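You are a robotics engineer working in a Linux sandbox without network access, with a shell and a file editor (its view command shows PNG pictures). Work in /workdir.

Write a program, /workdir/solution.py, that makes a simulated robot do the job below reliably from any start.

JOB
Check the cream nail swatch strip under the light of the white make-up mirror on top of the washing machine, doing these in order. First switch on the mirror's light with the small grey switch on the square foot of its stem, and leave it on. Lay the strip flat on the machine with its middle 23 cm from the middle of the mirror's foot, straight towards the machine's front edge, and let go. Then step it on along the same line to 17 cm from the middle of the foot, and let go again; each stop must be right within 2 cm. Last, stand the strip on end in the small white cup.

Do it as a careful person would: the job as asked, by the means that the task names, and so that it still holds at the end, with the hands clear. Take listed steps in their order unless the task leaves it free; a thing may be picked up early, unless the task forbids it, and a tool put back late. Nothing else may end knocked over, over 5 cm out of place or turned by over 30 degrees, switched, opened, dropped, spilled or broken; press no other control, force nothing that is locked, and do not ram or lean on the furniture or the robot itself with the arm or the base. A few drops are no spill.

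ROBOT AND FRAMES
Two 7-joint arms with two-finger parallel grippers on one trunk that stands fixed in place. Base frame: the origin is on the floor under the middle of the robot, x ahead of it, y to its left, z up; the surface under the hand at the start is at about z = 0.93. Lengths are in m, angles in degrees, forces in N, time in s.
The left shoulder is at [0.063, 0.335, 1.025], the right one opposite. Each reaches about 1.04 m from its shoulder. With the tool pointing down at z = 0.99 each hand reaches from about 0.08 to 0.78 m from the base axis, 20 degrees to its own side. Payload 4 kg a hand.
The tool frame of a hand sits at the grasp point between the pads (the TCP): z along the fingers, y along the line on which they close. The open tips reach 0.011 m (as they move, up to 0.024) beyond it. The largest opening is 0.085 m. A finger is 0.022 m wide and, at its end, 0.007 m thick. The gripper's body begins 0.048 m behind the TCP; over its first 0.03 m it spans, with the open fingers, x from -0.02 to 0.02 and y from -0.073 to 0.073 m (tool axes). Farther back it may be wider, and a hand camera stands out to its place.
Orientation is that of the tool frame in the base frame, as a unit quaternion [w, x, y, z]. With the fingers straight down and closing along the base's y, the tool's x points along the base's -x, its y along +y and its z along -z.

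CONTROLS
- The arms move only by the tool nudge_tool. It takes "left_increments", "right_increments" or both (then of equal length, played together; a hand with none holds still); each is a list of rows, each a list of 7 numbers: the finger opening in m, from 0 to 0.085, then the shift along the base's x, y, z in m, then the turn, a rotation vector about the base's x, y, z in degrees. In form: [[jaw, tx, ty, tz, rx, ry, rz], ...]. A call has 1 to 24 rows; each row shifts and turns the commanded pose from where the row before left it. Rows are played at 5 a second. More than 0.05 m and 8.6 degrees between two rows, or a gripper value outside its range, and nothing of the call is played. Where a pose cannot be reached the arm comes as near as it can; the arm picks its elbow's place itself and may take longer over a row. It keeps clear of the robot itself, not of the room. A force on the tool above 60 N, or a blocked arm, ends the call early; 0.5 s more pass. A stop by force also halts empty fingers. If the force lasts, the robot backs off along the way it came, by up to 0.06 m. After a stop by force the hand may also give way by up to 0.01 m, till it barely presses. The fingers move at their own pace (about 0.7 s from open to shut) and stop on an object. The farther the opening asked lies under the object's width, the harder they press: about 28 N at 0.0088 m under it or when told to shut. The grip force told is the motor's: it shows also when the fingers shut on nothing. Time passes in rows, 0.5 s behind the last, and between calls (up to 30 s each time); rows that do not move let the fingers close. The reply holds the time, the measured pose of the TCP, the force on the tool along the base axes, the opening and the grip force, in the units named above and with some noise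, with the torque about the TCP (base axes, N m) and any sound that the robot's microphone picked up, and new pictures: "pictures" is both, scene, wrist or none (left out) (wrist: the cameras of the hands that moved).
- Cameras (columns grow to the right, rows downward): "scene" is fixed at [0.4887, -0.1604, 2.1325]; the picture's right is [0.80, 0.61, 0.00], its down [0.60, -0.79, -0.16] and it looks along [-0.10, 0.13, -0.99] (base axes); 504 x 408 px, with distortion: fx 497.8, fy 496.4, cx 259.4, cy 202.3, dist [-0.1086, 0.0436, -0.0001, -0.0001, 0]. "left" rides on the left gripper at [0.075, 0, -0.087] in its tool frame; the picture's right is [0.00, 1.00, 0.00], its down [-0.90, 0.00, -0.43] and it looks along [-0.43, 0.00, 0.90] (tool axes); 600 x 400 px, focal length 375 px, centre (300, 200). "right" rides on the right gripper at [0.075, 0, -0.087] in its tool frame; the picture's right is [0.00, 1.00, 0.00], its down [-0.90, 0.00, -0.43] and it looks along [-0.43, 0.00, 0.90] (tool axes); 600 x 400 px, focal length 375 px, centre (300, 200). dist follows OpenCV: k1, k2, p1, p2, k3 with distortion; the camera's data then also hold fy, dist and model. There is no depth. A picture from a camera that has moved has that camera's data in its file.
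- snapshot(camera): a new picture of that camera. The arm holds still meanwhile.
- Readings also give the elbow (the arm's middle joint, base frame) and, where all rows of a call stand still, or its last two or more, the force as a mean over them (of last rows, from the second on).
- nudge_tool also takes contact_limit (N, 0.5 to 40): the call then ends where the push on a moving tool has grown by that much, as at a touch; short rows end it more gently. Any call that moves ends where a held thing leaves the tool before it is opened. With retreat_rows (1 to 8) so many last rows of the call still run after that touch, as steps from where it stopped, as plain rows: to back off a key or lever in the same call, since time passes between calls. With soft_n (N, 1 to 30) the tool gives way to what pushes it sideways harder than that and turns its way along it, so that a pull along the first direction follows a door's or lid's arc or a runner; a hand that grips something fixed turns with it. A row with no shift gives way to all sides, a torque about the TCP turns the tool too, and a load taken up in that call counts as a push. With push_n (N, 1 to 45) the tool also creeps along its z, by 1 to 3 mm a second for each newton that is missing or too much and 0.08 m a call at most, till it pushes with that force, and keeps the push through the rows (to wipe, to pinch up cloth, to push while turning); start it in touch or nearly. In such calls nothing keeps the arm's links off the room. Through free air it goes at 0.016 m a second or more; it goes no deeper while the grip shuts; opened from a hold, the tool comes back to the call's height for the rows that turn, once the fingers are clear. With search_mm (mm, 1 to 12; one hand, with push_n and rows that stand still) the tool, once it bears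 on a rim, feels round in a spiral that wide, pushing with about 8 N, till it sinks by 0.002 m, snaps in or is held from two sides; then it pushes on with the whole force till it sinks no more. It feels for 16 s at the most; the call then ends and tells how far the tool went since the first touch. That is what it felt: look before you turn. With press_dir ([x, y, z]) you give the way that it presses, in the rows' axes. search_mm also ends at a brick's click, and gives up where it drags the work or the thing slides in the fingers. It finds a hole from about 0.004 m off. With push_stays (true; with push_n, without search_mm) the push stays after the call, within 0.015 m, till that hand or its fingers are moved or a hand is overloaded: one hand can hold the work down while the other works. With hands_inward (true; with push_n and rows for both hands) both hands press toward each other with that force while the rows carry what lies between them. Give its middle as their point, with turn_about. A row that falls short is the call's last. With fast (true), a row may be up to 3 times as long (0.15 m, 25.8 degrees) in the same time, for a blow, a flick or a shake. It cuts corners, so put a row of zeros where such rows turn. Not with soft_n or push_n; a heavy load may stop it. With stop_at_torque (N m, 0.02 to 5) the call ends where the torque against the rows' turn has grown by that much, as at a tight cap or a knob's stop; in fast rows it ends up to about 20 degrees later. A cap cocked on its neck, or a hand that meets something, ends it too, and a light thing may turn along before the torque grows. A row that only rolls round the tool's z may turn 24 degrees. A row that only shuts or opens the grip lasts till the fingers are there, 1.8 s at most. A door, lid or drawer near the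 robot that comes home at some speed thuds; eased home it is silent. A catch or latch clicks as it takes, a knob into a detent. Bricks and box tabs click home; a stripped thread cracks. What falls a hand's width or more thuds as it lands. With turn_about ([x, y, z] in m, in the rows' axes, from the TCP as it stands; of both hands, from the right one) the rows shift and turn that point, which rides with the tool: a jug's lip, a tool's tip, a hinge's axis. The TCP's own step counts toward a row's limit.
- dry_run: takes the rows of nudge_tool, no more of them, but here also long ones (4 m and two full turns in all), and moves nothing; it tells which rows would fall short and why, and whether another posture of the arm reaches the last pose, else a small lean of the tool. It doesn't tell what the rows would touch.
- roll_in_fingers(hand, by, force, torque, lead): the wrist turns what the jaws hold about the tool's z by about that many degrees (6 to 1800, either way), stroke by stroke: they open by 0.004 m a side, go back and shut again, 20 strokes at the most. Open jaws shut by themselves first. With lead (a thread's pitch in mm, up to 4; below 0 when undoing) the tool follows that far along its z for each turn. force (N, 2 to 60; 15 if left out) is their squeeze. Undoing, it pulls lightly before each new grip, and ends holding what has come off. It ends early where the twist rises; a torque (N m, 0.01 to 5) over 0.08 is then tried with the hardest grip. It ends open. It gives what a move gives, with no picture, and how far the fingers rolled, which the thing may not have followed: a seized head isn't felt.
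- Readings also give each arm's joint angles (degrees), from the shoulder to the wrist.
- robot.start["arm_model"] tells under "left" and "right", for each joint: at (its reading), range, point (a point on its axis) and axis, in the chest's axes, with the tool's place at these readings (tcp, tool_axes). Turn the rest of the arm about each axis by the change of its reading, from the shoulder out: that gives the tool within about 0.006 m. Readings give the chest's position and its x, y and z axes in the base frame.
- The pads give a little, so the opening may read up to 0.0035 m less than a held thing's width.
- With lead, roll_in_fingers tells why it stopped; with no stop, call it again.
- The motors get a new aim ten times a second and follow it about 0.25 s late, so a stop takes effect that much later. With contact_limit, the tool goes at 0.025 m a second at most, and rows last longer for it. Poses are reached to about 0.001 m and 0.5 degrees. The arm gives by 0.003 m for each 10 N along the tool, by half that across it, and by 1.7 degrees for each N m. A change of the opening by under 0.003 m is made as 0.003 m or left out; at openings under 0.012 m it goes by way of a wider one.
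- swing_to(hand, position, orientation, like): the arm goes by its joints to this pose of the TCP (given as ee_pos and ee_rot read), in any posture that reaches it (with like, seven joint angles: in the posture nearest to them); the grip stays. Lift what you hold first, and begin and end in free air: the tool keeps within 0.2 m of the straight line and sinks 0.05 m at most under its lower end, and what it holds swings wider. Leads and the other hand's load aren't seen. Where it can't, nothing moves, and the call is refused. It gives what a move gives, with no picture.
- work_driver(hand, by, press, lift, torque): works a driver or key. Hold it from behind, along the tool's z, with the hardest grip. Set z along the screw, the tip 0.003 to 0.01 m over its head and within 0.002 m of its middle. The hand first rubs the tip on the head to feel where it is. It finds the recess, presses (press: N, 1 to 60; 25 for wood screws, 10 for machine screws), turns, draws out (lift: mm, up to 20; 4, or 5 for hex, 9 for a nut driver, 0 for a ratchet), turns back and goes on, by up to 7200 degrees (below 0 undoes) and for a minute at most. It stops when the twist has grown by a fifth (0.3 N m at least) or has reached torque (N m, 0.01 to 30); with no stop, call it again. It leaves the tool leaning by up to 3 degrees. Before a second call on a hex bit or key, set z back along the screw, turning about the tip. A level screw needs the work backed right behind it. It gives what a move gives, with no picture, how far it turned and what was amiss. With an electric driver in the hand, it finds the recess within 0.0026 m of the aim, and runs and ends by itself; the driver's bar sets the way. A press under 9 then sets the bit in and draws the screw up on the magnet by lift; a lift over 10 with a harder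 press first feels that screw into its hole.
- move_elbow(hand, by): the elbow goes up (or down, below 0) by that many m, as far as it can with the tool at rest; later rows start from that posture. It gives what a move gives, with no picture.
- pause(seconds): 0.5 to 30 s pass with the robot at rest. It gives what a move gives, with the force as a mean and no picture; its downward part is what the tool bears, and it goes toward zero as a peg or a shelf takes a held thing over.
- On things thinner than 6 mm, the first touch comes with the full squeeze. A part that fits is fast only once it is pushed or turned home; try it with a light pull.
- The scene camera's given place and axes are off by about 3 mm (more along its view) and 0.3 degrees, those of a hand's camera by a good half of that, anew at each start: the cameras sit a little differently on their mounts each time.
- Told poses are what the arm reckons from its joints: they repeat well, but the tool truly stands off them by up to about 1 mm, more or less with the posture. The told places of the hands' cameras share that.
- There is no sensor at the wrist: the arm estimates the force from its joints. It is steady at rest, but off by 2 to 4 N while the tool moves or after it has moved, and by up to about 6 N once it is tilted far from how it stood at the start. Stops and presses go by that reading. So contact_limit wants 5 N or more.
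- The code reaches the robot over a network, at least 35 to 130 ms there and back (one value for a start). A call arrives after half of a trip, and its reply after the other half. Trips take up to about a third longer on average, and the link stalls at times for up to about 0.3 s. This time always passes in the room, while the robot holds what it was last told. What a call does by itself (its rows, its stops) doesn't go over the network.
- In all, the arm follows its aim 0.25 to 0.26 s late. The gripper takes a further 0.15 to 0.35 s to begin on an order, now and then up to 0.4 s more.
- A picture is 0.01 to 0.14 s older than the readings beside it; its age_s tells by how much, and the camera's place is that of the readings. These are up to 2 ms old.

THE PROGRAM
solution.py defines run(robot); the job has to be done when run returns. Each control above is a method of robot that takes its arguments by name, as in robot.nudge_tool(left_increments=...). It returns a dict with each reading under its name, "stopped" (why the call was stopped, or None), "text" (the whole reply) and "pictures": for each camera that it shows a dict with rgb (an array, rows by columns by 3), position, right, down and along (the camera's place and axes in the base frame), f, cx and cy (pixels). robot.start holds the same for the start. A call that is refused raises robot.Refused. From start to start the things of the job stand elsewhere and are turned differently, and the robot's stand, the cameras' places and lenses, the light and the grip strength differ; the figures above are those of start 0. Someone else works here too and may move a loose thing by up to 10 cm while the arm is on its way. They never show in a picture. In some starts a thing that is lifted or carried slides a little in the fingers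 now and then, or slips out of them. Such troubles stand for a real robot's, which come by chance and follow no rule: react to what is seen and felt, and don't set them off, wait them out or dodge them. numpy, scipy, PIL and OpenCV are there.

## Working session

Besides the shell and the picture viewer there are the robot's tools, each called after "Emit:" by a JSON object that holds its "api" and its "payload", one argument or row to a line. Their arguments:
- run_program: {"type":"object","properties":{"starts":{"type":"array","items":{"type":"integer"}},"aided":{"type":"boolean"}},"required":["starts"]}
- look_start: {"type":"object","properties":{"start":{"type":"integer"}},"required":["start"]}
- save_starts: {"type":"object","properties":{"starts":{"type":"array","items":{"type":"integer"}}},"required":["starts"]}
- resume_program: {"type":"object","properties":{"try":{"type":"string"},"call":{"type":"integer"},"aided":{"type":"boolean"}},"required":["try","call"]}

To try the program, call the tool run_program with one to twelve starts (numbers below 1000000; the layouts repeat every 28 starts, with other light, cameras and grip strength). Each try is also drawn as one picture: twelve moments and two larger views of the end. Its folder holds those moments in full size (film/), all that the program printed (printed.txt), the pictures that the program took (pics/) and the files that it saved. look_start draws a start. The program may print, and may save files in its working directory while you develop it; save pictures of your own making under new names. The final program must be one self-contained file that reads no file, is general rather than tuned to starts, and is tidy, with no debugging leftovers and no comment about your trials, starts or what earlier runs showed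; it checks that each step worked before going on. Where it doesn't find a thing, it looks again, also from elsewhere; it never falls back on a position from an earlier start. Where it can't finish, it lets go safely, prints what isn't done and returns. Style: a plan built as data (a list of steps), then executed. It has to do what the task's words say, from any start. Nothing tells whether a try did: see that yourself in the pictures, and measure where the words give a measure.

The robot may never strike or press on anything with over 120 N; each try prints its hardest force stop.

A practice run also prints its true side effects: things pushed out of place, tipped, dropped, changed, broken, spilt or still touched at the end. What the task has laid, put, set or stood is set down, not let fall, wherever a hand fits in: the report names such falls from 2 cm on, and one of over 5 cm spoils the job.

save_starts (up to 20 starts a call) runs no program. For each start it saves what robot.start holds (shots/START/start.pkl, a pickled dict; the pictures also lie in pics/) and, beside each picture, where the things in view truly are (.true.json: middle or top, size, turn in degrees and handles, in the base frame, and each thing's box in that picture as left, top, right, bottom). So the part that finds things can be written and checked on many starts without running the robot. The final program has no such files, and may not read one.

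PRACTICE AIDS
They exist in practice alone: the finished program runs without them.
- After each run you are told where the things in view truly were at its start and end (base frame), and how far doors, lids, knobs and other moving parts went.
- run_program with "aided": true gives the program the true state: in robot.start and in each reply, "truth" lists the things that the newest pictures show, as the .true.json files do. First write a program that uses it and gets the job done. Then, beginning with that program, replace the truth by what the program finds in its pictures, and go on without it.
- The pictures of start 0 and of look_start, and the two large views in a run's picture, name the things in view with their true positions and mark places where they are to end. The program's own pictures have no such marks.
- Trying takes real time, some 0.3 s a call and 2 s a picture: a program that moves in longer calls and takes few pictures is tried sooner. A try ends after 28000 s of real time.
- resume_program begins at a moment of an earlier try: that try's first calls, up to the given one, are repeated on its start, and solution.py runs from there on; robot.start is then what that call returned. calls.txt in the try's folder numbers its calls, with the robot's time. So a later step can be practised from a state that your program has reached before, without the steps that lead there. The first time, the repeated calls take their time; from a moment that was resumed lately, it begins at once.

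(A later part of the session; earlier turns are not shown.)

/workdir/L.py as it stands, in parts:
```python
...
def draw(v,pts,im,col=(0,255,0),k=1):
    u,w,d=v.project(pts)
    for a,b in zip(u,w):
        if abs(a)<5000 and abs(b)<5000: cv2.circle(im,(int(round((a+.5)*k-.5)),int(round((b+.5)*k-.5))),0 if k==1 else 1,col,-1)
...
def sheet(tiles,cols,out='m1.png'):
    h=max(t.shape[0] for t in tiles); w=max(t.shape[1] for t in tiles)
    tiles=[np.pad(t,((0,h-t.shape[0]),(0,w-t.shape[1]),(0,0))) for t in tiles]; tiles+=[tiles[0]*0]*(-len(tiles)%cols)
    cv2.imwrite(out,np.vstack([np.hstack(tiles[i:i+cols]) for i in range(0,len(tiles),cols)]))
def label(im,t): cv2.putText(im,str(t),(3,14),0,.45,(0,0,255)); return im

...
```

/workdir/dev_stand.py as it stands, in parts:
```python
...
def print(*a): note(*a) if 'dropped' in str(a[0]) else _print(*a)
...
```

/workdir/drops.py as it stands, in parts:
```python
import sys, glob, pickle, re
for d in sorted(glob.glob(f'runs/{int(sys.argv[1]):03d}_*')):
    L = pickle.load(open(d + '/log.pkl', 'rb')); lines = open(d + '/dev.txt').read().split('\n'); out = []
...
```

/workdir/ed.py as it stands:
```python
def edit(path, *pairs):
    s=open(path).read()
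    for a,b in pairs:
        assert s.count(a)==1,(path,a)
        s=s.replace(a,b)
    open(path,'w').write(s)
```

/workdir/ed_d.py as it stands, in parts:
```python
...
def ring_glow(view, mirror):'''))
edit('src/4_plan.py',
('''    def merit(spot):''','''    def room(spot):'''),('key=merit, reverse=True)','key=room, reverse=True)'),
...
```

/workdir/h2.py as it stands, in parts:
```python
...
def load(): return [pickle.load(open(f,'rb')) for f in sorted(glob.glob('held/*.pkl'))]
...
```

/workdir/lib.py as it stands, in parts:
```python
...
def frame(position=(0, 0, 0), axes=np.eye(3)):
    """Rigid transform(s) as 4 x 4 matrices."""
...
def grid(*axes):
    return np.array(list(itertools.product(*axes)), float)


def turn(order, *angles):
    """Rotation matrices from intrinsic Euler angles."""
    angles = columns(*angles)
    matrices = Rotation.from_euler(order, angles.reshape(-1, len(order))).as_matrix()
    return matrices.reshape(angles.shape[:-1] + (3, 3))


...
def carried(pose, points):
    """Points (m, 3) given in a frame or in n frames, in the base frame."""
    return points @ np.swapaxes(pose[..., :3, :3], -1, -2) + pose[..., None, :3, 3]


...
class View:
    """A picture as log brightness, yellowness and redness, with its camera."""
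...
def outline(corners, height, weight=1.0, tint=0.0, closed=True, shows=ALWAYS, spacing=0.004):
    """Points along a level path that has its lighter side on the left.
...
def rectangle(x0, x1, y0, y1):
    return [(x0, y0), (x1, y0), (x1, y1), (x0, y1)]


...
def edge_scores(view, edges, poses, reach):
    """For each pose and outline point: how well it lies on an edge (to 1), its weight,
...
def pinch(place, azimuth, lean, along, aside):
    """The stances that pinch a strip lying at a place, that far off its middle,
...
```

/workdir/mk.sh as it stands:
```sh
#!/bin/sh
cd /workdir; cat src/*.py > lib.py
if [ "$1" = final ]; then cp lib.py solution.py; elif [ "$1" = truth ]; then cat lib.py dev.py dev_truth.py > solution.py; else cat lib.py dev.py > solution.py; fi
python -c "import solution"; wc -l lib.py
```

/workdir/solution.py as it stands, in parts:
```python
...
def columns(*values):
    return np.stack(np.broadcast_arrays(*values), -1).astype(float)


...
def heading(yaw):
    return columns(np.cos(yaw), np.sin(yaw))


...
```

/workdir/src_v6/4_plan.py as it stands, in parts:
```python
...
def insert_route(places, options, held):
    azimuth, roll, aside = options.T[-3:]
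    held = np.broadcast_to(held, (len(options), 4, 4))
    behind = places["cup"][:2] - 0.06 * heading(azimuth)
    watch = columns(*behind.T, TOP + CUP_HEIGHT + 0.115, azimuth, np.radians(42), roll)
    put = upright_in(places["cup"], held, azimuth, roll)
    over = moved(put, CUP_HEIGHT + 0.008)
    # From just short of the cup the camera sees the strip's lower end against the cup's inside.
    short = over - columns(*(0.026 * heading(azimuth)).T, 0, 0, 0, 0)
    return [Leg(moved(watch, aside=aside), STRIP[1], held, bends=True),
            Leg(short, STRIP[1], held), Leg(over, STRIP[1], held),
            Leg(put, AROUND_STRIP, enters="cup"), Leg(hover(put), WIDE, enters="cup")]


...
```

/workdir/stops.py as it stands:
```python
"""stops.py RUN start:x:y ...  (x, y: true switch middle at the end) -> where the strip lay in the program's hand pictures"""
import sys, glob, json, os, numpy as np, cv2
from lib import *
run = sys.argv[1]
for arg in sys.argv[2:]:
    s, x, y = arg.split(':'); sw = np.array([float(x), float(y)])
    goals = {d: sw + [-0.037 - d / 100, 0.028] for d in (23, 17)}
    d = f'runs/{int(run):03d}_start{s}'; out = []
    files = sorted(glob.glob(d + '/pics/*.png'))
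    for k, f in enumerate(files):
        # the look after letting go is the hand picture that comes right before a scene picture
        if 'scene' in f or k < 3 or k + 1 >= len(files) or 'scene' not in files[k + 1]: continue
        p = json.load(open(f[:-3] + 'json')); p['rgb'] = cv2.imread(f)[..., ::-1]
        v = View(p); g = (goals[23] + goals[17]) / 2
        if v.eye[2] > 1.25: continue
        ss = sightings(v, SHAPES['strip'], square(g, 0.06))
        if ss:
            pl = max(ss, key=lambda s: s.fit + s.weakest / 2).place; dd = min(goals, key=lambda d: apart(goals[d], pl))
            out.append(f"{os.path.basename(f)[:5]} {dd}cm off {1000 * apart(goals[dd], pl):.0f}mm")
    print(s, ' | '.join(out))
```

View /workdir/m1.png

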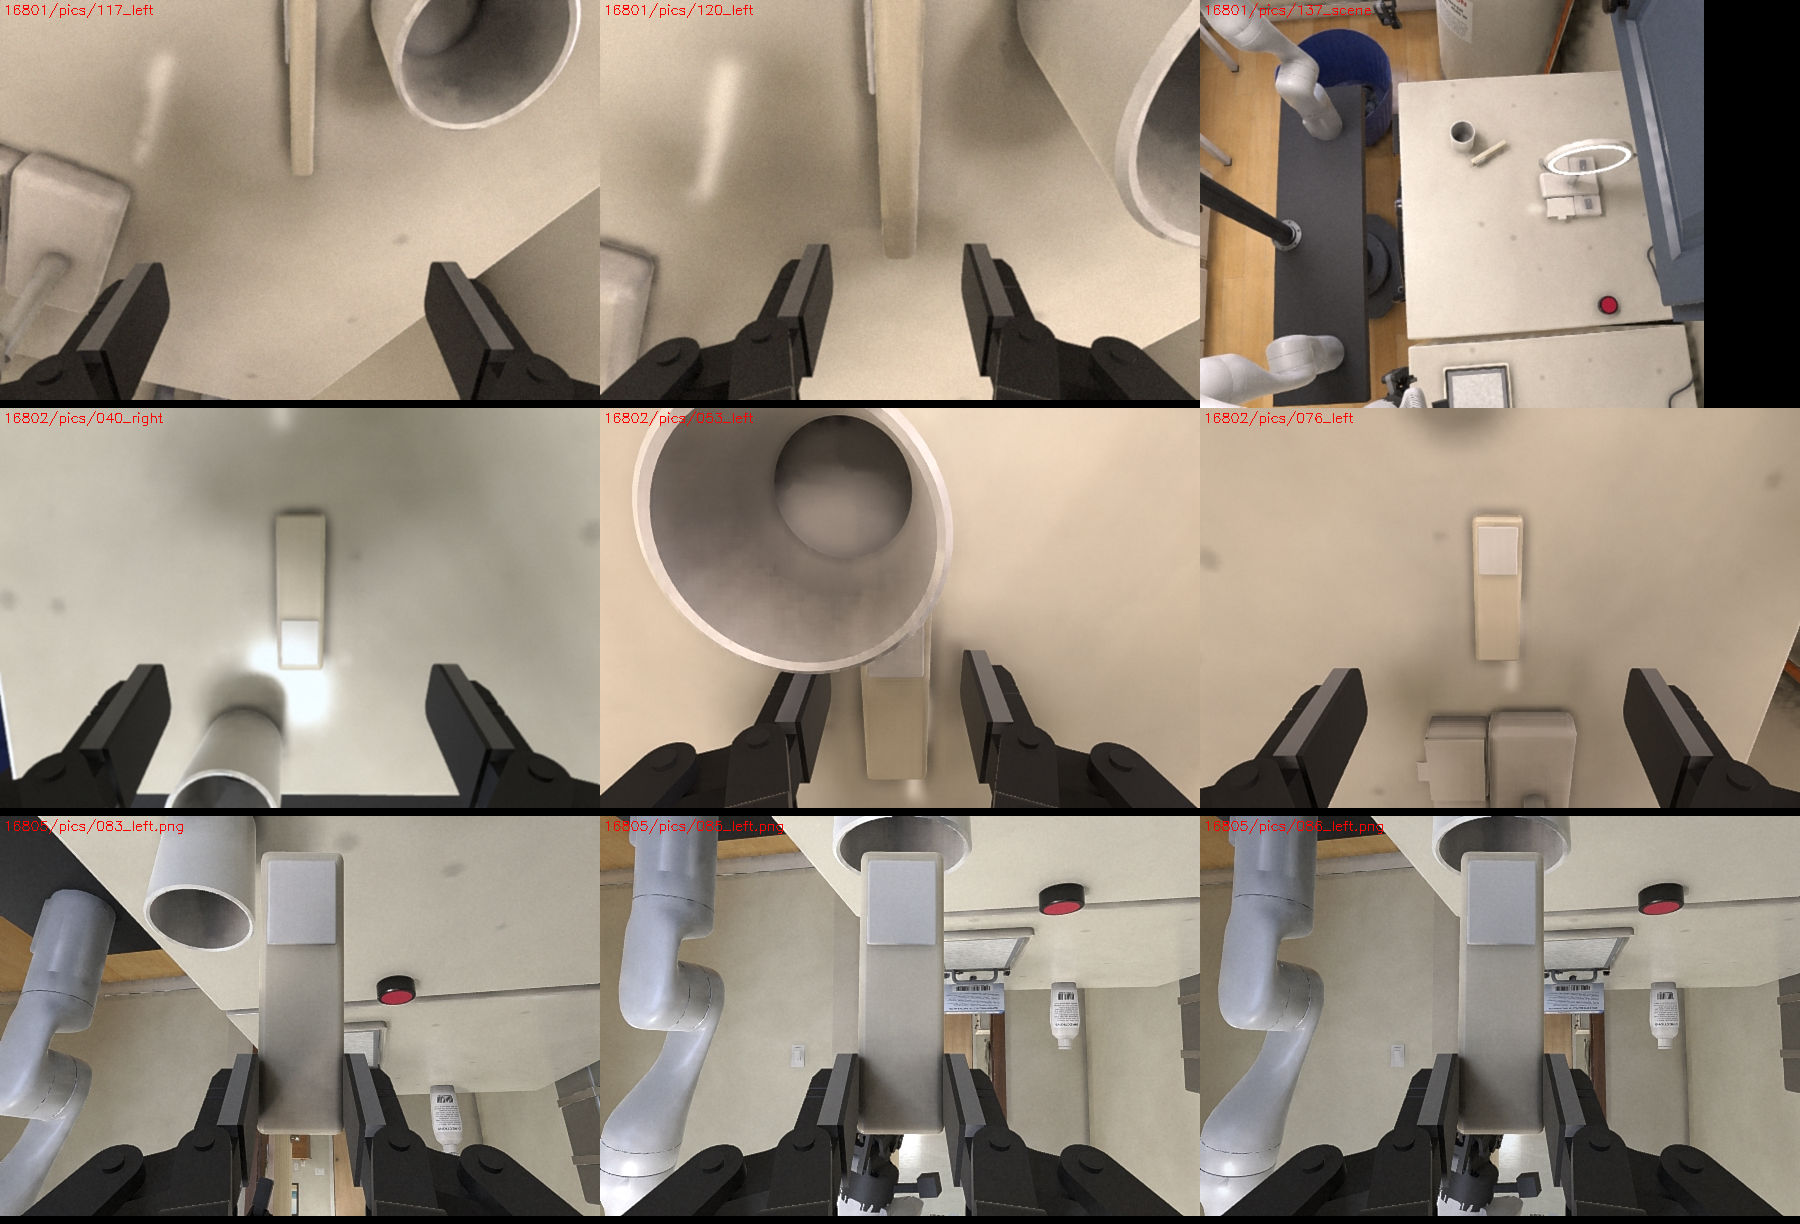

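```bash
cd /workdir; export OMP_NUM_THREADS=1; cat > h13.py <<'E'
"""swing-check scores from the pictures of unaided runs"""
import sys,glob,json,cv2,numpy as np,L
from lib import *
np.set_printoptions(precision=1,suppress=True,linewidth=200,floatmode='fixed',sign=' ')
C=np.array([[0,1,0],[-.9,0,-.43],[-.43,0,.9]]); C/=np.linalg.norm(C,axis=1,keepdims=True)
tiles=[]
for d in sorted(glob.glob(f'runs/{int(sys.argv[1]):03d}_*')):
    fs=sorted(glob.glob(d+'/pics/*.png')); ns=[int(f.split('/')[-1][:3]) for f in fs]
    for k in range(3,len(fs)):
        if ns[k]!=ns[k-1]+1 or 'scene' in fs[k] or 'scene' in fs[k-1]: continue
        p=json.load(open(fs[k][:-3]+'json')); p['rgb']=cv2.imread(fs[k])[...,::-1]; v=View(p)
        R=Rotation.from_matrix(v.axes.T@C).as_matrix(); t=frame(v.eye-R@[.075,0,-.087],R)
        lean=np.degrees(np.arccos(-R[2,2])); pl=min((30,40,48),key=lambda a:abs(90-a-lean))
        held=pinch(np.zeros(3),np.zeros(1),np.radians([pl]),np.array([-.039]),0.)[1][0]
        poses = t @ frame(axes=turn("Y", np.radians(np.arange(-5, 6)))) @ held
        corners = rectangle(0.043, 0.049, -0.015, 0.015)
        sides = [outline(corners[k:k + 2], 0.0125, tint=3, closed=False, spacing=0.002) for k in range(3)]
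        s=np.array([edge_scores(v, side, poses, 0.003)[0].mean(1) for side in sides]); j=s.mean(0).argmax()
        print(fs[k][5:], f'lean {lean:.0f} {s.mean(0).max():.2f} {j-5}', s[:,j]*10)
        if s.mean(0).max()<.85:
            c=grid((-.05,.05),(-.015,.015),(0,.014)); pts=[np.linspace(c[a],c[b],12) for a in range(8) for b in range(a) if (c[a]!=c[b]).sum()==1]
            im=L.bgr(v).copy(); L.draw(v,carried(t@held,np.vstack(pts)),im); tiles.append(L.label(im,fs[k][14:]))
if tiles: L.sheet(tiles[:9],min(3,len(tiles)))
E
python h13.py 42
```

```text
042_start16800/pics/082_left.png lean 42 0.94 0 [ 9.5  9.4  9.2]
042_start16802/pics/120_left.png lean 42 0.84 -2 [ 7.0  8.9  9.3]
042_start16803/pics/114_left.png lean 42 0.93 -1 [ 9.4  9.4  9.2]
042_start16804/pics/084_left.png lean 42 0.94 -1 [ 9.4  9.3  9.5]
042_start16805/pics/086_left.png lean 60 0.68 0 [ 2.4  8.8  9.2]
042_start16805/pics/117_right.png lean 42 0.91 1 [ 9.3  9.5  8.5]
042_start16806/pics/083_right.png lean 50 0.92 -1 [ 9.5  9.4  8.6]
042_start16807/pics/084_left.png lean 42 0.93 0 [ 9.5  9.4  9.1]
042_start16808/pics/105_right.png lean 42 0.93 -1 [ 9.3  9.5  9.0]
042_start16809/pics/083_left.png lean 42 0.90 0 [ 8.2  9.4  9.3]
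```

```bash
cd /workdir; export OMP_NUM_THREADS=1; python - <<'E'
from ed import edit
edit('src/4_plan.py',('''    # From just short of the cup the camera sees the strip's lower end against the cup's inside.
    short = over - columns(*(0.026 * heading(azimuth)).T, 0, 0, 0, 0)
''','''    # From just short of the cup the camera sees the strip's lower end against the cup's inside;
    # the more the hand leans, the farther back that is.
    short = over - columns(*(0.036 * put[:, 4:5] * heading(azimuth)).T, 0, 0, 0, 0)
'''))
E
./mk.sh final; cp solution.py final_v7.py; rm -rf src_v7; cp -r src src_v7; md5sum solution.py; awk 'length>106' solution.py | wc -l; python p3.py 5 8 17 18 22 | awk -F'|' '{print substr($1,1,3), $5}'
```

```text
1344 lib.py
ae4301e58b62c32ff7707da7f36d1c4a  solution.py
0
5   cup r 1.45 [ 0. 0.84 -0.04 0. 1.75 3.14 -0.06] 13s
8   cup r 1.27 [ 0. 0.7 -0.04 0. 1.05 3.14 -0.06] 15s
17   cup r 1.13 [ 0. 0.52 -0.04 0. 2.09 3.14 -0.06] 13s
18   cup l 1.11 [ 0. 0.52 -0.04 0. -2.09 -3.14 0.06] 14s
22   cup l 1.22 [ 0. 0.52 -0.04 0. -1.05 -3.14 -0.06] 9s
```

Emit:
{"api": "run_program", "payload": {
  "starts": [16817,16818,16822,16810,16811,16812,16813,16814,16815,16816]
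}}

```text
start 16817: the program ran to its end; ended at 229 s after 102 calls; force stops 0; side effects: none; picture: runs/043_start16817/film.png
truly, at the start (base frame, m): mirror light switch middle [0.739, -0.021, 0.958], turned to -0.0 degrees (shut 0.0, open 24.0); nail swatch middle [0.348, -0.25, 0.937], turned 90.0 degrees; washer top top [0.625, -0.025, 0.93], turned -90.0 degrees; rinsing cup middle [0.359, 0.081, 0.968], turned 112.0 degrees; gel polish pot middle [0.521, -0.31, 0.939], turned 0.0 degrees; make-up mirror head middle [0.702, 0.038, 1.13], turned to 0.0 degrees (shut 0.0, open 60.0); washer power button middle [0.294, -0.205, 0.84], slid to -0.0 (shut 0.0, open 0.002); washer soap drawer middle [0.377, 0.191, 0.85], slid to 0.0 (shut 0.0, open 0.2); washer program dial middle [0.286, -0.02, 0.856], turned to -0.0 degrees (shut 0.0, open 315.0); washer start button middle [0.294, -0.31, 0.84], slid to -0.0 (shut 0.0, open 0.002); make-up mirror lid middle [0.672, -0.024, 0.956], turned to -0.0 degrees (shut 0.0, open 92.0); make-up mirror middle [0.702, 0.012, 1.03], turned 0.0 degrees
truly, at the end (base frame, m): mirror light switch middle [0.739, -0.019, 0.958], turned to 24.0 degrees (shut 0.0, open 24.0); nail swatch middle [0.36, 0.076, 0.989], turned 170.0 degrees; washer top top [0.625, -0.025, 0.93], turned -90.0 degrees; rinsing cup middle [0.359, 0.081, 0.968], turned 112.0 degrees; lint screen middle [0.45, -0.54, 0.954], turned 0.0 degrees; gel polish pot middle [0.521, -0.31, 0.939], turned 0.0 degrees; dryer water tank middle [0.368, -0.482, 0.848], slid to 0.0 (shut 0.0, open 0.2); washer soap drawer middle [0.377, 0.191, 0.85], slid to 0.0 (shut 0.0, open 0.2); water heater dial middle [0.435, 0.748, 0.96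], turned to 90.0 degrees (shut 0.0, open 180.0); dryer program dial middle [0.286, -0.695, 0.856], turned to -0.0 degrees (shut 0.0, open 315.0)
truly, parts that move: mirror light switch turns from 0 (shut) to 24 (open) degrees: -0 at the start, -0 to 24 on the way, 24 at the end; make-up mirror head turns from 0 (shut) to 60 (open) degrees: 0 at the start, 0 to 0 on the way, 0 at the end; washer power button slides from 0 (shut) to 2 (open) mm: -0 at the start, -0 to -0 on the way, -0 at the end; washer soap drawer slides from 0 (shut) to 200 (open) mm: 0 at the start, 0 to 0 on the way, 0 at the end; washer program dial turns from 0 (shut) to 315 (open) degrees: -0 at the start, -0 to -0 on the way, -0 at the end; washer start button slides from 0 (shut) to 2 (open) mm: -0 at the start, -0 to -0 on the way, -0 at the end; make-up mirror lid turns from 0 (shut) to 92 (open) degrees: -0 at the start, -0 to -0 on the way, -0 at the end; water heater dial turns from 0 (shut) to 180 (open) degrees: 90 at the start, 90 to 90 on the way, 90 at the end
Done: switch on the mirror's light
Done: lay the strip 23 cm from the mirror's foot
Done: step the strip on to 17 cm from the mirror's foot
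Setback while trying to stand the strip on end in the cup: the strip has swung in the fingers
Done: stand the strip on end in the cup

start 16818: the program ran to its end; ended at 165 s after 75 calls; force stops 0; side effects: none; picture: runs/043_start16818/film.png
truly, at the start (base frame, m): mirror light switch middle [0.793, -0.038, 0.958], turned to -0.0 degrees (shut 0.0, open 24.0); nail swatch middle [0.578, -0.234, 0.937], turned 90.0 degrees; washer top top [0.675, -0.025, 0.93], turned -90.0 degrees; rinsing cup middle [0.378, -0.024, 0.968], turned 135.0 degrees; washer power button middle [0.344, -0.205, 0.84], slid to -0.0 (shut 0.0, open 0.002); washer soap drawer middle [0.427, 0.191, 0.85], slid to 0.0 (shut 0.0, open 0.2); washer program dial middle [0.336, -0.02, 0.856], turned to -0.0 degrees (shut 0.0, open 315.0); washer start button middle [0.344, -0.31, 0.84], slid to -0.0 (shut 0.0, open 0.002); make-up mirror head middle [0.756, 0.021, 1.13], turned to 0.0 degrees (shut 0.0, open 60.0); gel polish pot middle [0.667, -0.31, 0.939], turned 0.0 degrees
truly, at the end (base frame, m): mirror light switch middle [0.793, -0.036, 0.958], turned to 24.0 degrees (shut 0.0, open 24.0); nail swatch middle [0.378, -0.025, 0.989], turned 150.0 degrees; washer top top [0.675, -0.025, 0.93], turned -90.0 degrees; rinsing cup middle [0.378, -0.024, 0.968], turned 135.0 degrees; lint screen middle [0.5, -0.54, 0.954], turned 0.0 degrees; dryer water tank middle [0.418, -0.482, 0.848], slid to 0.0 (shut 0.0, open 0.2); washer soap drawer middle [0.427, 0.191, 0.85], slid to 0.0 (shut 0.0, open 0.2); lint ball middle [0.44, -0.74, 0.935], turned 0.0 degrees; dryer program dial middle [0.336, -0.695, 0.856], turned to -0.0 degrees (shut 0.0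, open 315.0); water heater dial middle [0.485, 0.748, 0.96], turned to 90.0 degrees (shut 0.0, open 180.0); gel polish pot middle [0.667, -0.31, 0.939], turned 0.0 degrees; lint ball middle [0.57, -0.73, 0.935], turned 100.0 degrees
truly, parts that move: mirror light switch turns from 0 (shut) to 24 (open) degrees: -0 at the start, -0 to 24 on the way, 24 at the end; washer power button slides from 0 (shut) to 2 (open) mm: -0 at the start, -0 to -0 on the way, -0 at the end; washer soap drawer slides from 0 (shut) to 200 (open) mm: 0 at the start, 0 to 0 on the way, 0 at the end; washer program dial turns from 0 (shut) to 315 (open) degrees: -0 at the start, -0 to -0 on the way, -0 at the end; washer start button slides from 0 (shut) to 2 (open) mm: -0 at the start, -0 to -0 on the way, -0 at the end; make-up mirror head turns from 0 (shut) to 60 (open) degrees: 0 at the start, 0 to 0 on the way, 0 at the end; water heater dial turns from 0 (shut) to 180 (open) degrees: 90 at the start, 90 to 90 on the way, 90 at the end; dryer water tank slides from 0 (shut) to 200 (open) mm: 0 at the start, 0 to 0 on the way, 0 at the end
Done: switch on the mirror's light
Done: lay the strip 23 cm from the mirror's foot
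Done: step the strip on to 17 cm from the mirror's foot
Done: stand the strip on end in the cup

start 16822: the program ran to its end; ended at 177 s after 84 calls; force stops 0; side effects: none; picture: runs/043_start16822/film.png
truly, at the start (base frame, m): mirror light switch middle [0.663, 0.075, 0.958], turned to -0.0 degrees (shut 0.0, open 24.0); nail swatch middle [0.361, -0.307, 0.937], turned 90.0 degrees; washer top top [0.625, -0.025, 0.93], turned -90.0 degrees; rinsing cup middle [0.608, 0.228, 0.968], turned -113.0 degrees; make-up mirror head middle [0.626, 0.134, 1.13], turned to 0.0 degrees (shut 0.0, open 60.0); gel polish pot middle [0.57, -0.233, 0.939], turned 0.0 degrees; washer program dial middle [0.286, -0.02, 0.856], turned to -0.0 degrees (shut 0.0, open 315.0); washer soap drawer middle [0.377, 0.191, 0.85], slid to 0.0 (shut 0.0, open 0.2); washer power button middle [0.294, -0.205, 0.84], slid to -0.0 (shut 0.0, open 0.002); make-up mirror lid middle [0.596, 0.072, 0.956], turned to -0.0 degrees (shut 0.0, open 92.0); make-up mirror middle [0.626, 0.108, 1.03], turned 0.0 degrees; washer start button middle [0.294, -0.31, 0.84], slid to -0.0 (shut 0.0, open 0.002)
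truly, at the end (base frame, m): mirror light switch middle [0.663, 0.077, 0.958], turned to 24.0 degrees (shut 0.0, open 24.0); nail swatch middle [0.608, 0.226, 0.989], turned -150.0 degrees; washer top top [0.625, -0.025, 0.93], turned -90.0 degrees; rinsing cup middle [0.608, 0.228, 0.968], turned -113.0 degrees; lint screen middle [0.45, -0.54, 0.954], turned 0.0 degrees; dryer water tank middle [0.368, -0.482, 0.848], slid to 0.0 (shut 0.0, open 0.2); lint ball middle [0.42, -0.7, 0.935], turned 150.0 degrees; gel polish pot middle [0.57, -0.233, 0.939], turned 0.0 degrees; washer soap drawer middle [0.377, 0.191, 0.85], slid to 0.0 (shut 0.0, open 0.2); water heater dial middle [0.435, 0.748, 0.96], turned to 90.0 degrees (shut 0.0, open 180.0); dryer program dial middle [0.286, -0.695, 0.856], turned to -0.0 degrees (shut 0.0, open 315.0); make-up mirror head middle [0.626, 0.134, 1.13], turned to 0.0 degrees (shut 0.0, open 60.0); lint ball middle [0.52, -0.73, 0.935], turned 100.0 degrees; lint ball middle [0.45, -0.78, 0.935], turned 50.0 degrees
truly, parts that move: mirror light switch turns from 0 (shut) to 24 (open) degrees: -0 at the start, -0 to 24 on the way, 24 at the end; make-up mirror head turns from 0 (shut) to 60 (open) degrees: 0 at the start, 0 to 0 on the way, 0 at the end; washer program dial turns from 0 (shut) to 315 (open) degrees: -0 at the start, -0 to -0 on the way, -0 at the end; washer soap drawer slides from 0 (shut) to 200 (open) mm: 0 at the start, 0 to 0 on the way, 0 at the end; washer power button slides from 0 (shut) to 2 (open) mm: -0 at the start, -0 to -0 on the way, -0 at the end; make-up mirror lid turns from 0 (shut) to 92 (open) degrees: -0 at the start, -0 to -0 on the way, -0 at the end; washer start button slides from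 0 (shut) to 2 (open) mm: -0 at the start, -0 to -0 on the way, -0 at the end; water heater dial turns from 0 (shut) to 180 (open) degrees: 90 at the start, 90 to 90 on the way, 90 at the end
Done: switch on the mirror's light
Done: lay the strip 23 cm from the mirror's foot
Done: step the strip on to 17 cm from the mirror's foot
Done: stand the strip on end in the cup

start 16810: the program ran to its end; ended at 169 s after 76 calls; force stops 0; side effects: none; picture: runs/043_start16810/film.png
truly, at the start (base frame, m): mirror light switch middle [0.891, -0.113, 0.958], turned to -0.0 degrees (shut 0.0, open 24.0); nail swatch middle [0.526, -0.194, 0.937], turned 90.0 degrees; washer top top [0.725, -0.025, 0.93], turned -90.0 degrees; rinsing cup middle [0.779, 0.148, 0.968], turned 166.0 degrees; washer power button middle [0.394, -0.205, 0.84], slid to -0.0 (shut 0.0, open 0.002); washer program dial middle [0.386, -0.02, 0.856], turned to -0.0 degrees (shut 0.0, open 315.0); washer soap drawer middle [0.477, 0.191, 0.85], slid to 0.0 (shut 0.0, open 0.2); washer start button middle [0.394, -0.31, 0.84], slid to -0.0 (shut 0.0, open 0.002)
truly, at the end (base frame, m): mirror light switch middle [0.891, -0.111, 0.958], turned to 24.0 degrees (shut 0.0, open 24.0); nail swatch middle [0.782, 0.147, 0.989], turned -129.0 degrees; washer top top [0.725, -0.025, 0.93], turned -90.0 degrees; rinsing cup middle [0.779, 0.148, 0.968], turned 166.0 degrees; lint screen middle [0.55, -0.54, 0.954], turned 0.0 degrees; washer start button middle [0.394, -0.31, 0.84], slid to -0.0 (shut 0.0, open 0.002); dryer water tank middle [0.468, -0.482, 0.848], slid to 0.0 (shut 0.0, open 0.2); washer power button middle [0.394, -0.205, 0.84], slid to -0.0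 (shut 0.0, open 0.002); lint ball middle [0.52, -0.7, 0.935], turned 150.0 degrees; washer soap drawer middle [0.477, 0.191, 0.85], slid to 0.0 (shut 0.0, open 0.2); dryer program dial middle [0.386, -0.695, 0.856], turned to -0.0 degrees (shut 0.0, open 315.0); water heater dial middle [0.535, 0.748, 0.96], turned to 90.0 degrees (shut 0.0, open 180.0)
truly, parts that move: mirror light switch turns from 0 (shut) to 24 (open) degrees: -0 at the start, -0 to 24 on the way, 24 at the end; washer power button slides from 0 (shut) to 2 (open) mm: -0 at the start, -0 to -0 on the way, -0 at the end; washer program dial turns from 0 (shut) to 315 (open) degrees: -0 at the start, -0 to -0 on the way, -0 at the end; washer soap drawer slides from 0 (shut) to 200 (open) mm: 0 at the start, 0 to 0 on the way, 0 at the end; washer start button slides from 0 (shut) to 2 (open) mm: -0 at the start, -0 to -0 on the way, -0 at the end; water heater dial turns from 0 (shut) to 180 (open) degrees: 90 at the start, 90 to 90 on the way, 90 at the end; dryer water tank slides from 0 (shut) to 200 (open) mm: 0 at the start, 0 to 0 on the way, 0 at the end; make-up mirror lid turns from 0 (shut) to 92 (open) degrees: -0 at the start, -0 to -0 on the way, -0 at the end
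Done: switch on the mirror's light
Done: lay the strip 23 cm from the mirror's foot
Done: step the strip on to 17 cm from the mirror's foot
Done: stand the strip on end in the cup

start 16811: the program ran to its end; ended at 166 s after 76 calls; force stops 0; side effects: none; picture: runs/043_start16811/film.png
truly, at the start (base frame, m): mirror light switch middle [0.775, 0.012, 0.958], turned to -0.0 degrees (shut 0.0, open 24.0); nail swatch middle [0.418, -0.206, 0.937], turned 90.0 degrees; washer top top [0.675, -0.025, 0.93], turned -90.0 degrees; rinsing cup middle [0.652, 0.167, 0.968], turned -67.0 degrees; washer soap drawer middle [0.427, 0.191, 0.85], slid to 0.0 (shut 0.0, open 0.2); washer program dial middle [0.336, -0.02, 0.856], turned to -0.0 degrees (shut 0.0, open 315.0); washer power button middle [0.344, -0.205, 0.84], slid to -0.0 (shut 0.0, open 0.002); make-up mirror head middle [0.738, 0.071, 1.13], turned to 0.0 degrees (shut 0.0, open 60.0); washer start button middle [0.344, -0.31, 0.84], slid to -0.0 (shut 0.0, open 0.002); make-up mirror lid middle [0.708, 0.009, 0.956], turned to -0.0 degrees (shut 0.0, open 92.0)
truly, at the end (base frame, m): mirror light switch middle [0.775, 0.014, 0.958], turned to 24.0 degrees (shut 0.0, open 24.0); nail swatch middle [0.649, 0.168, 0.989], turned -130.0 degrees; washer top top [0.675, -0.025, 0.93], turned -90.0 degrees; rinsing cup middle [0.653, 0.167, 0.968], turned -67.0 degrees; lint screen middle [0.5, -0.54, 0.954], turned 0.0 degrees; dryer water tank middle [0.418, -0.482, 0.848], slid to 0.0 (shut 0.0, open 0.2); washer soap drawer middle [0.427, 0.191, 0.85], slid to 0.0 (shut 0.0, open 0.2); dryer program dial middle [0.336, -0.695, 0.856], turned to -0.0 degrees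 (shut 0.0, open 315.0); gel polish pot middle [0.699, -0.31, 0.939], turned 0.0 degrees
truly, parts that move: mirror light switch turns from 0 (shut) to 24 (open) degrees: -0 at the start, -0 to 24 on the way, 24 at the end; washer soap drawer slides from 0 (shut) to 200 (open) mm: 0 at the start, 0 to 0 on the way, 0 at the end; washer program dial turns from 0 (shut) to 315 (open) degrees: -0 at the start, -0 to -0 on the way, -0 at the end; washer power button slides from 0 (shut) to 2 (open) mm: -0 at the start, -0 to -0 on the way, -0 at the end; make-up mirror head turns from 0 (shut) to 60 (open) degrees: 0 at the start, 0 to 0 on the way, 0 at the end; washer start button slides from 0 (shut) to 2 (open) mm: -0 at the start, -0 to -0 on the way, -0 at the end; make-up mirror lid turns from 0 (shut) to 92 (open) degrees: -0 at the start, -0 to -0 on the way, -0 at the end; dryer water tank slides from 0 (shut) to 200 (open) mm: 0 at the start, 0 to 0 on the way, 0 at the end
Done: switch on the mirror's light
Done: lay the strip 23 cm from the mirror's foot
Done: step the strip on to 17 cm from the mirror's foot
Done: stand the strip on end in the cup

start 16812: the program ran to its end; ended at 153 s after 76 calls; force stops 0; side effects: none; picture: runs/043_start16812/film.png
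truly, at the start (base frame, m): mirror light switch middle [0.712, -0.001, 0.958], turned to -0.0 degrees (shut 0.0, open 24.0); nail swatch middle [0.52, -0.051, 0.937], turned 90.0 degrees; washer top top [0.625, -0.025, 0.93], turned -90.0 degrees; rinsing cup middle [0.461, 0.158, 0.968], turned 123.0 degrees; washer soap drawer middle [0.377, 0.191, 0.85], slid to 0.0 (shut 0.0, open 0.2); make-up mirror head middle [0.675, 0.058, 1.13], turned to 0.0 degrees (shut 0.0, open 60.0); washer power button middle [0.294, -0.205, 0.84], slid to -0.0 (shut 0.0, open 0.002); washer program dial middle [0.286, -0.02, 0.856], turned to -0.0 degrees (shut 0.0, open 315.0); washer start button middle [0.294, -0.31, 0.84], slid to -0.0 (shut 0.0, open 0.002); gel polish pot middle [0.611, -0.31, 0.939], turned 0.0 degrees; make-up mirror lid middle [0.645, -0.004, 0.956], turned to -0.0 degrees (shut 0.0, open 92.0); make-up mirror middle [0.675, 0.032, 1.03], turned 0.0 degrees
truly, at the end (base frame, m): mirror light switch middle [0.712, 0.001, 0.958], turned to 24.0 degrees (shut 0.0, open 24.0); nail swatch middle [0.461, 0.157, 0.989], turned -50.0 degrees; washer top top [0.625, -0.025, 0.93], turned -90.0 degrees; rinsing cup middle [0.461, 0.158, 0.968], turned 123.0 degrees; lint screen middle [0.45, -0.54, 0.954], turned 0.0 degrees; dryer water tank middle [0.368, -0.482, 0.848], slid to 0.0 (shut 0.0, open 0.2); lint ball middle [0.42, -0.7, 0.935], turned 150.0 degrees; gel polish pot middle [0.611, -0.31, 0.939], turned 0.0 degrees; washer soap drawer middle [0.377, 0.191, 0.85], slid to 0.0 (shut 0.0, open 0.2); lint ball middle [0.39, -0.74, 0.935], turned 0.0 degrees; water heater dial middle [0.435, 0.748, 0.96], turned to 90.0 degrees (shut 0.0, open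 180.0); dryer program dial middle [0.286, -0.695, 0.856], turned to -0.0 degrees (shut 0.0, open 315.0); lint ball middle [0.52, -0.73, 0.935], turned 100.0 degrees; lint ball middle [0.45, -0.78, 0.935], turned 50.0 degrees
truly, parts that move: mirror light switch turns from 0 (shut) to 24 (open) degrees: -0 at the start, -0 to 24 on the way, 24 at the end; washer soap drawer slides from 0 (shut) to 200 (open) mm: 0 at the start, 0 to 0 on the way, 0 at the end; make-up mirror head turns from 0 (shut) to 60 (open) degrees: 0 at the start, 0 to 0 on the way, 0 at the end; washer power button slides from 0 (shut) to 2 (open) mm: -0 at the start, -0 to -0 on the way, -0 at the end; washer program dial turns from 0 (shut) to 315 (open) degrees: -0 at the start, -0 to -0 on the way, -0 at the end; washer start button slides from 0 (shut) to 2 (open) mm: -0 at the start, -0 to -0 on the way, -0 at the end; make-up mirror lid turns from 0 (shut) to 92 (open) degrees: -0 at the start, -0 to -0 on the way, -0 at the end; water heater dial turns from 0 (shut) to 180 (open) degrees: 90 at the start, 90 to 90 on the way, 90 at the end
Done: switch on the mirror's light
Done: lay the strip 23 cm from the mirror's foot
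Done: step the strip on to 17 cm from the mirror's foot
Done: stand the strip on end in the cup

start 16813: the program ran to its end; ended at 185 s after 87 calls; force stops 0; side effects: none; picture: runs/043_start16813/film.png
truly, at the start (base frame, m): mirror light switch middle [0.684, -0.096, 0.958], turned to -0.0 degrees (shut 0.0, open 24.0); nail swatch middle [0.633, -0.155, 0.937], turned 90.0 degrees; washer top top [0.675, -0.025, 0.93], turned -90.0 degrees; rinsing cup middle [0.436, 0.208, 0.968], turned 159.0 degrees; make-up mirror head middle [0.647, -0.037, 1.13], turned to 0.0 degrees (shut 0.0, open 60.0); washer power button middle [0.344, -0.205, 0.84], slid to -0.0 (shut 0.0, open 0.002); washer program dial middle [0.336, -0.02, 0.856], turned to -0.0 degrees (shut 0.0, open 315.0); washer soap drawer middle [0.427, 0.191, 0.85], slid to 0.0 (shut 0.0, open 0.2); make-up mirror lid middle [0.617, -0.099, 0.956], turned to -0.0 degrees (shut 0.0, open 92.0); washer start button middle [0.344, -0.31, 0.84], slid to -0.0 (shut 0.0, open 0.002); make-up mirror middle [0.647, -0.063, 1.03], turned 0.0 degrees
truly, at the end (base frame, m): mirror light switch middle [0.684, -0.094, 0.958], turned to 24.0 degrees (shut 0.0, open 24.0); nail swatch middle [0.437, 0.21, 0.989], turned -150.0 degrees; washer top top [0.675, -0.025, 0.93], turned -90.0 degrees; rinsing cup middle [0.436, 0.208, 0.968], turned 159.0 degrees; lint screen middle [0.5, -0.54, 0.954], turned 0.0 degrees; dryer water tank middle [0.418, -0.482, 0.848], slid to 0.0 (shut 0.0, open 0.2); washer soap drawer middle [0.427, 0.191, 0.85], slid to 0.0 (shut 0.0, open 0.2); lint ball middle [0.44, -0.74, 0.935], turned 0.0 degrees; dryer program dial middle [0.336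, -0.695, 0.856], turned to -0.0 degrees (shut 0.0, open 315.0); water heater dial middle [0.485, 0.748, 0.96], turned to 90.0 degrees (shut 0.0, open 180.0)
truly, parts that move: mirror light switch turns from 0 (shut) to 24 (open) degrees: -0 at the start, -0 to 24 on the way, 24 at the end; make-up mirror head turns from 0 (shut) to 60 (open) degrees: 0 at the start, 0 to 0 on the way, 0 at the end; washer power button slides from 0 (shut) to 2 (open) mm: -0 at the start, -0 to -0 on the way, -0 at the end; washer program dial turns from 0 (shut) to 315 (open) degrees: -0 at the start, -0 to -0 on the way, -0 at the end; washer soap drawer slides from 0 (shut) to 200 (open) mm: 0 at the start, 0 to 0 on the way, 0 at the end; make-up mirror lid turns from 0 (shut) to 92 (open) degrees: -0 at the start, -0 to -0 on the way, -0 at the end; washer start button slides from 0 (shut) to 2 (open) mm: -0 at the start, -0 to -0 on the way, -0 at the end; water heater dial turns from 0 (shut) to 180 (open) degrees: 90 at the start, 90 to 90 on the way, 90 at the end
Done: switch on the mirror's light
Done: lay the strip 23 cm from the mirror's foot
Done: step the strip on to 17 cm from the mirror's foot
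Done: stand the strip on end in the cup

start 16814: the program ran to its end; ended at 159 s after 76 calls; force stops 0; side effects: none; picture: runs/043_start16814/film.png
truly, at the start (base frame, m): mirror light switch middle [0.709, 0.011, 0.958], turned to -0.0 degrees (shut 0.0, open 24.0); nail swatch middle [0.544, -0.283, 0.937], turned 90.0 degrees; washer top top [0.675, -0.025, 0.93], turned -90.0 degrees; rinsing cup middle [0.564, 0.261, 0.968], turned 178.0 degrees; washer program dial middle [0.336, -0.02, 0.856], turned to -0.0 degrees (shut 0.0, open 315.0); make-up mirror head middle [0.672, 0.07, 1.13], turned to 0.0 degrees (shut 0.0, open 60.0); washer power button middle [0.344, -0.205, 0.84], slid to -0.0 (shut 0.0, open 0.002); gel polish pot middle [0.62, -0.215, 0.939], turned 0.0 degrees; make-up mirror lid middle [0.642, 0.008, 0.956], turned to -0.0 degrees (shut 0.0, open 92.0); washer soap drawer middle [0.427, 0.191, 0.85], slid to 0.0 (shut 0.0, open 0.2); washer start button middle [0.344, -0.31, 0.84], slid to -0.0 (shut 0.0, open 0.002); make-up mirror middle [0.672, 0.044, 1.03], turned 0.0 degrees
truly, at the end (base frame, m): mirror light switch middle [0.709, 0.013, 0.958], turned to 24.0 degrees (shut 0.0, open 24.0); nail swatch middle [0.564, 0.258, 0.989], turned -111.0 degrees; washer top top [0.675, -0.025, 0.93], turned -90.0 degrees; rinsing cup middle [0.564, 0.261, 0.968], turned 178.0 degrees; lint screen middle [0.5, -0.54, 0.954], turned 0.0 degrees; dryer water tank middle [0.418, -0.482, 0.848], slid to 0.0 (shut 0.0, open 0.2); washer soap drawer middle [0.427, 0.191, 0.85], slid to 0.0 (shut 0.0, open 0.2); dryer program dial middle [0.336, -0.695, 0.856], turned to -0.0 degrees (shut 0.0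, open 315.0); gel polish pot middle [0.62, -0.215, 0.939], turned 0.0 degrees
truly, parts that move: mirror light switch turns from 0 (shut) to 24 (open) degrees: -0 at the start, -0 to 24 on the way, 24 at the end; washer program dial turns from 0 (shut) to 315 (open) degrees: -0 at the start, -0 to -0 on the way, -0 at the end; make-up mirror head turns from 0 (shut) to 60 (open) degrees: 0 at the start, 0 to 0 on the way, 0 at the end; washer power button slides from 0 (shut) to 2 (open) mm: -0 at the start, -0 to -0 on the way, -0 at the end; make-up mirror lid turns from 0 (shut) to 92 (open) degrees: -0 at the start, -0 to -0 on the way, -0 at the end; washer soap drawer slides from 0 (shut) to 200 (open) mm: 0 at the start, 0 to 0 on the way, 0 at the end; washer start button slides from 0 (shut) to 2 (open) mm: -0 at the start, -0 to -0 on the way, -0 at the end; dryer water tank slides from 0 (shut) to 200 (open) mm: 0 at the start, 0 to 0 on the way, 0 at the end
Done: switch on the mirror's light
Done: lay the strip 23 cm from the mirror's foot
Done: step the strip on to 17 cm from the mirror's foot
Done: stand the strip on end in the cup

start 16815: the program ran to its end; ended at 158 s after 76 calls; force stops 0; side effects: none; picture: runs/043_start16815/film.png
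truly, at the start (base frame, m): mirror light switch middle [0.78, -0.113, 0.958], turned to -0.0 degrees (shut 0.0, open 24.0); nail swatch middle [0.526, -0.113, 0.937], turned 90.0 degrees; washer top top [0.675, 0.025, 0.93], turned -90.0 degrees; rinsing cup middle [0.652, 0.18, 0.968], turned 108.0 degrees; washer power button middle [0.344, -0.155, 0.84], slid to -0.0 (shut 0.0, open 0.002); washer program dial middle [0.336, 0.03, 0.856], turned to -0.0 degrees (shut 0.0, open 315.0); washer start button middle [0.344, -0.26, 0.84], slid to -0.0 (shut 0.0, open 0.002); washer soap drawer middle [0.427, 0.241, 0.85], slid to 0.0 (shut 0.0, open 0.2); gel polish pot middle [0.62, -0.223, 0.939], turned 0.0 degrees; dryer water tank middle [0.418, -0.432, 0.848], slid to 0.0 (shut 0.0, open 0.2); lint screen middle [0.5, -0.49, 0.954], turned 0.0 degrees; make-up mirror head middle [0.743, -0.054, 1.13], turned to 0.0 degrees (shut 0.0, open 60.0)
truly, at the end (base frame, m): mirror light switch middle [0.78, -0.112, 0.958], turned to 24.0 degrees (shut 0.0, open 24.0); nail swatch middle [0.654, 0.181, 0.989], turned -130.0 degrees; washer top top [0.675, 0.025, 0.93], turned -90.0 degrees; rinsing cup middle [0.652, 0.18, 0.968], turned 108.0 degrees; lint screen middle [0.5, -0.49, 0.954], turned 0.0 degrees; dryer water tank middle [0.418, -0.432, 0.848], slid to 0.0 (shut 0.0, open 0.2); lint ball middle [0.47, -0.65, 0.935], turned 150.0 degrees; washer soap drawer middle [0.427, 0.241, 0.85], slid to 0.0 (shut 0.0, open 0.2); dryer program dial middle [0.336, -0.645, 0.856], turned to -0.0 degrees (shut 0.0, open 315.0); gel polish pot middle [0.62, -0.223, 0.939], turned 0.0 degrees
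truly, parts that move: mirror light switch turns from 0 (shut) to 24 (open) degrees: -0 at the start, -0 to 24 on the way, 24 at the end; washer power button slides from 0 (shut) to 2 (open) mm: -0 at the start, -0 to -0 on the way, -0 at the end; washer program dial turns from 0 (shut) to 315 (open) degrees: -0 at the start, -0 to -0 on the way, -0 at the end; washer start button slides from 0 (shut) to 2 (open) mm: -0 at the start, -0 to -0 on the way, -0 at the end; washer soap drawer slides from 0 (shut) to 200 (open) mm: 0 at the start, 0 to 0 on the way, 0 at the end; dryer water tank slides from 0 (shut) to 200 (open) mm: 0 at the start, 0 to 0 on the way, 0 at the end; make-up mirror head turns from 0 (shut) to 60 (open) degrees: 0 at the start, 0 to 0 on the way, 0 at the end; dryer program dial turns from 0 (shut) to 315 (open) degrees: -0 at the start, -0 to -0 on the way, -0 at the end
Done: switch on the mirror's light
Done: lay the strip 23 cm from the mirror's foot
Done: step the strip on to 17 cm from the mirror's foot
Done: stand the strip on end in the cup

start 16816: the program ran to its end; ended at 170 s after 75 calls; force stops 0; side effects: none; picture: runs/043_start16816/film.png
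truly, at the start (base frame, m): mirror light switch middle [0.766, 0.051, 0.958], turned to -0.0 degrees (shut 0.0, open 24.0); nail swatch middle [0.502, -0.14, 0.937], turned 90.0 degrees; washer top top [0.675, -0.025, 0.93], turned -90.0 degrees; rinsing cup middle [0.786, 0.27, 0.968], turned 167.0 degrees; washer program dial middle [0.336, -0.02, 0.856], turned to -0.0 degrees (shut 0.0, open 315.0); washer power button middle [0.344, -0.205, 0.84], slid to -0.0 (shut 0.0, open 0.002); washer soap drawer middle [0.427, 0.191, 0.85], slid to 0.0 (shut 0.0, open 0.2); make-up mirror head middle [0.729, 0.11, 1.13], turned to 0.0 degrees (shut 0.0, open 60.0); washer start button middle [0.344, -0.31, 0.84], slid to -0.0 (shut 0.0, open 0.002); make-up mirror lid middle [0.699, 0.048, 0.956], turned to -0.0 degrees (shut 0.0, open 92.0)
truly, at the end (base frame, m): mirror light switch middle [0.766, 0.053, 0.958], turned to 24.0 degrees (shut 0.0, open 24.0); nail swatch middle [0.785, 0.272, 0.989], turned -130.0 degrees; washer top top [0.675, -0.025, 0.93], turned -90.0 degrees; rinsing cup middle [0.786, 0.27, 0.968], turned 167.0 degrees; lint screen middle [0.5, -0.54, 0.954], turned 0.0 degrees; dryer water tank middle [0.418, -0.482, 0.848], slid to 0.0 (shut 0.0, open 0.2); lint ball middle [0.47, -0.7, 0.935], turned 150.0 degrees; washer soap drawer middle [0.427, 0.191, 0.85], slid to 0.0 (shut 0.0, open 0.2); lint ball middle [0.44, -0.74, 0.935], turned 0.0 degrees; dryer program dial middle [0.336, -0.695, 0.856], turned to -0.0 degrees (shut 0.0, open 315.0); water heater dial middle [0.485, 0.748, 0.96], turned to 90.0 degrees (shut 0.0, open 180.0); lint ball middle [0.57, -0.73, 0.935], turned 100.0 degrees
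truly, parts that move: mirror light switch turns from 0 (shut) to 24 (open) degrees: -0 at the start, -0 to 24 on the way, 24 at the end; washer program dial turns from 0 (shut) to 315 (open) degrees: -0 at the start, -0 to -0 on the way, -0 at the end; washer power button slides from 0 (shut) to 2 (open) mm: -0 at the start, -0 to -0 on the way, -0 at the end; washer soap drawer slides from 0 (shut) to 200 (open) mm: 0 at the start, 0 to 0 on the way, 0 at the end; make-up mirror head turns from 0 (shut) to 60 (open) degrees: 0 at the start, 0 to 0 on the way, 0 at the end; washer start button slides from 0 (shut) to 2 (open) mm: -0 at the start, -0 to -0 on the way, -0 at the end; make-up mirror lid turns from 0 (shut) to 92 (open) degrees: -0 at the start, -0 to -0 on the way, -0 at the end; water heater dial turns from 0 (shut) to 180 (open) degrees: 90 at the start, 90 to 90 on the way, 90 at the end
Done: switch on the mirror's light
Done: lay the strip 23 cm from the mirror's foot
Done: step the strip on to 17 cm from the mirror's foot
Done: stand the strip on end in the cup
```

```bash
cd /workdir; export OMP_NUM_THREADS=1; md5sum solution.py final_v7.py; python stops.py 43 16817:0.739:-0.019 16818:0.793:-0.036 16822:0.663:0.077 16810:0.891:-0.111 16811:0.775:0.014 16812:0.712:0.001 16813:0.684:-0.094 16814:0.709:0.013 16815:0.78:-0.112 16816:0.766:0.053; python h13.py 43
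```

```text
ae4301e58b62c32ff7707da7f36d1c4a  solution.py
ae4301e58b62c32ff7707da7f36d1c4a  final_v7.py
16817 040_r 23cm off 7mm | 064_l 17cm off 4mm | 072_l 17cm off 4mm | 104_l 17cm off 3mm
16818 039_r 23cm off 3mm | 063_l 17cm off 2mm | 071_l 17cm off 2mm
16822 040_r 23cm off 4mm | 064_l 17cm off 4mm
16810 042_l 23cm off 2mm | 063_l 17cm off 4mm | 071_l 17cm off 4mm
16811 040_r 23cm off 3mm | 065_l 17cm off 2mm | 073_l 17cm off 2mm
16812 042_l 23cm off 4mm | 063_l 17cm off 4mm | 072_l 17cm off 3mm
16813 055_r 23cm off 5mm | 076_r 17cm off 4mm | 087_l 17cm off 4mm
16814 040_r 23cm off 1mm | 064_l 17cm off 0mm | 072_l 17cm off 1mm
16815 042_l 23cm off 2mm | 063_l 17cm off 1mm | 072_l 17cm off 1mm
16816 039_r 23cm off 4mm | 063_l 17cm off 4mm | 071_l 17cm off 4mm
043_start16810/pics/084_left.png lean 42 0.94 -2 [ 9.3  9.4  9.5]
043_start16811/pics/085_left.png lean 42 0.93 -1 [ 9.1  9.4  9.4]
043_start16812/pics/083_left.png lean 42 0.92 -1 [ 9.4  9.4  8.9]
043_start16813/pics/099_left.png lean 42 0.89 1 [ 8.2  9.1  9.4]
043_start16814/pics/084_left.png lean 42 0.93 -1 [ 9.2  9.4  9.3]
043_start16815/pics/083_left.png lean 42 0.93 -1 [ 9.1  9.4  9.6]
043_start16816/pics/083_left.png lean 42 0.93 1 [ 9.0  9.4  9.5]
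043_start16817/pics/084_left.png lean 60 0.69 0 [ 2.4  9.2  9.0]
043_start16817/pics/117_left.png lean 60 0.79 -1 [ 5.6  9.1  9.1]
043_start16818/pics/083_left.png lean 60 0.84 0 [ 6.8  9.2  9.1]
043_start16822/pics/094_left.png lean 60 0.82 0 [ 6.7  8.9  9.1]
```

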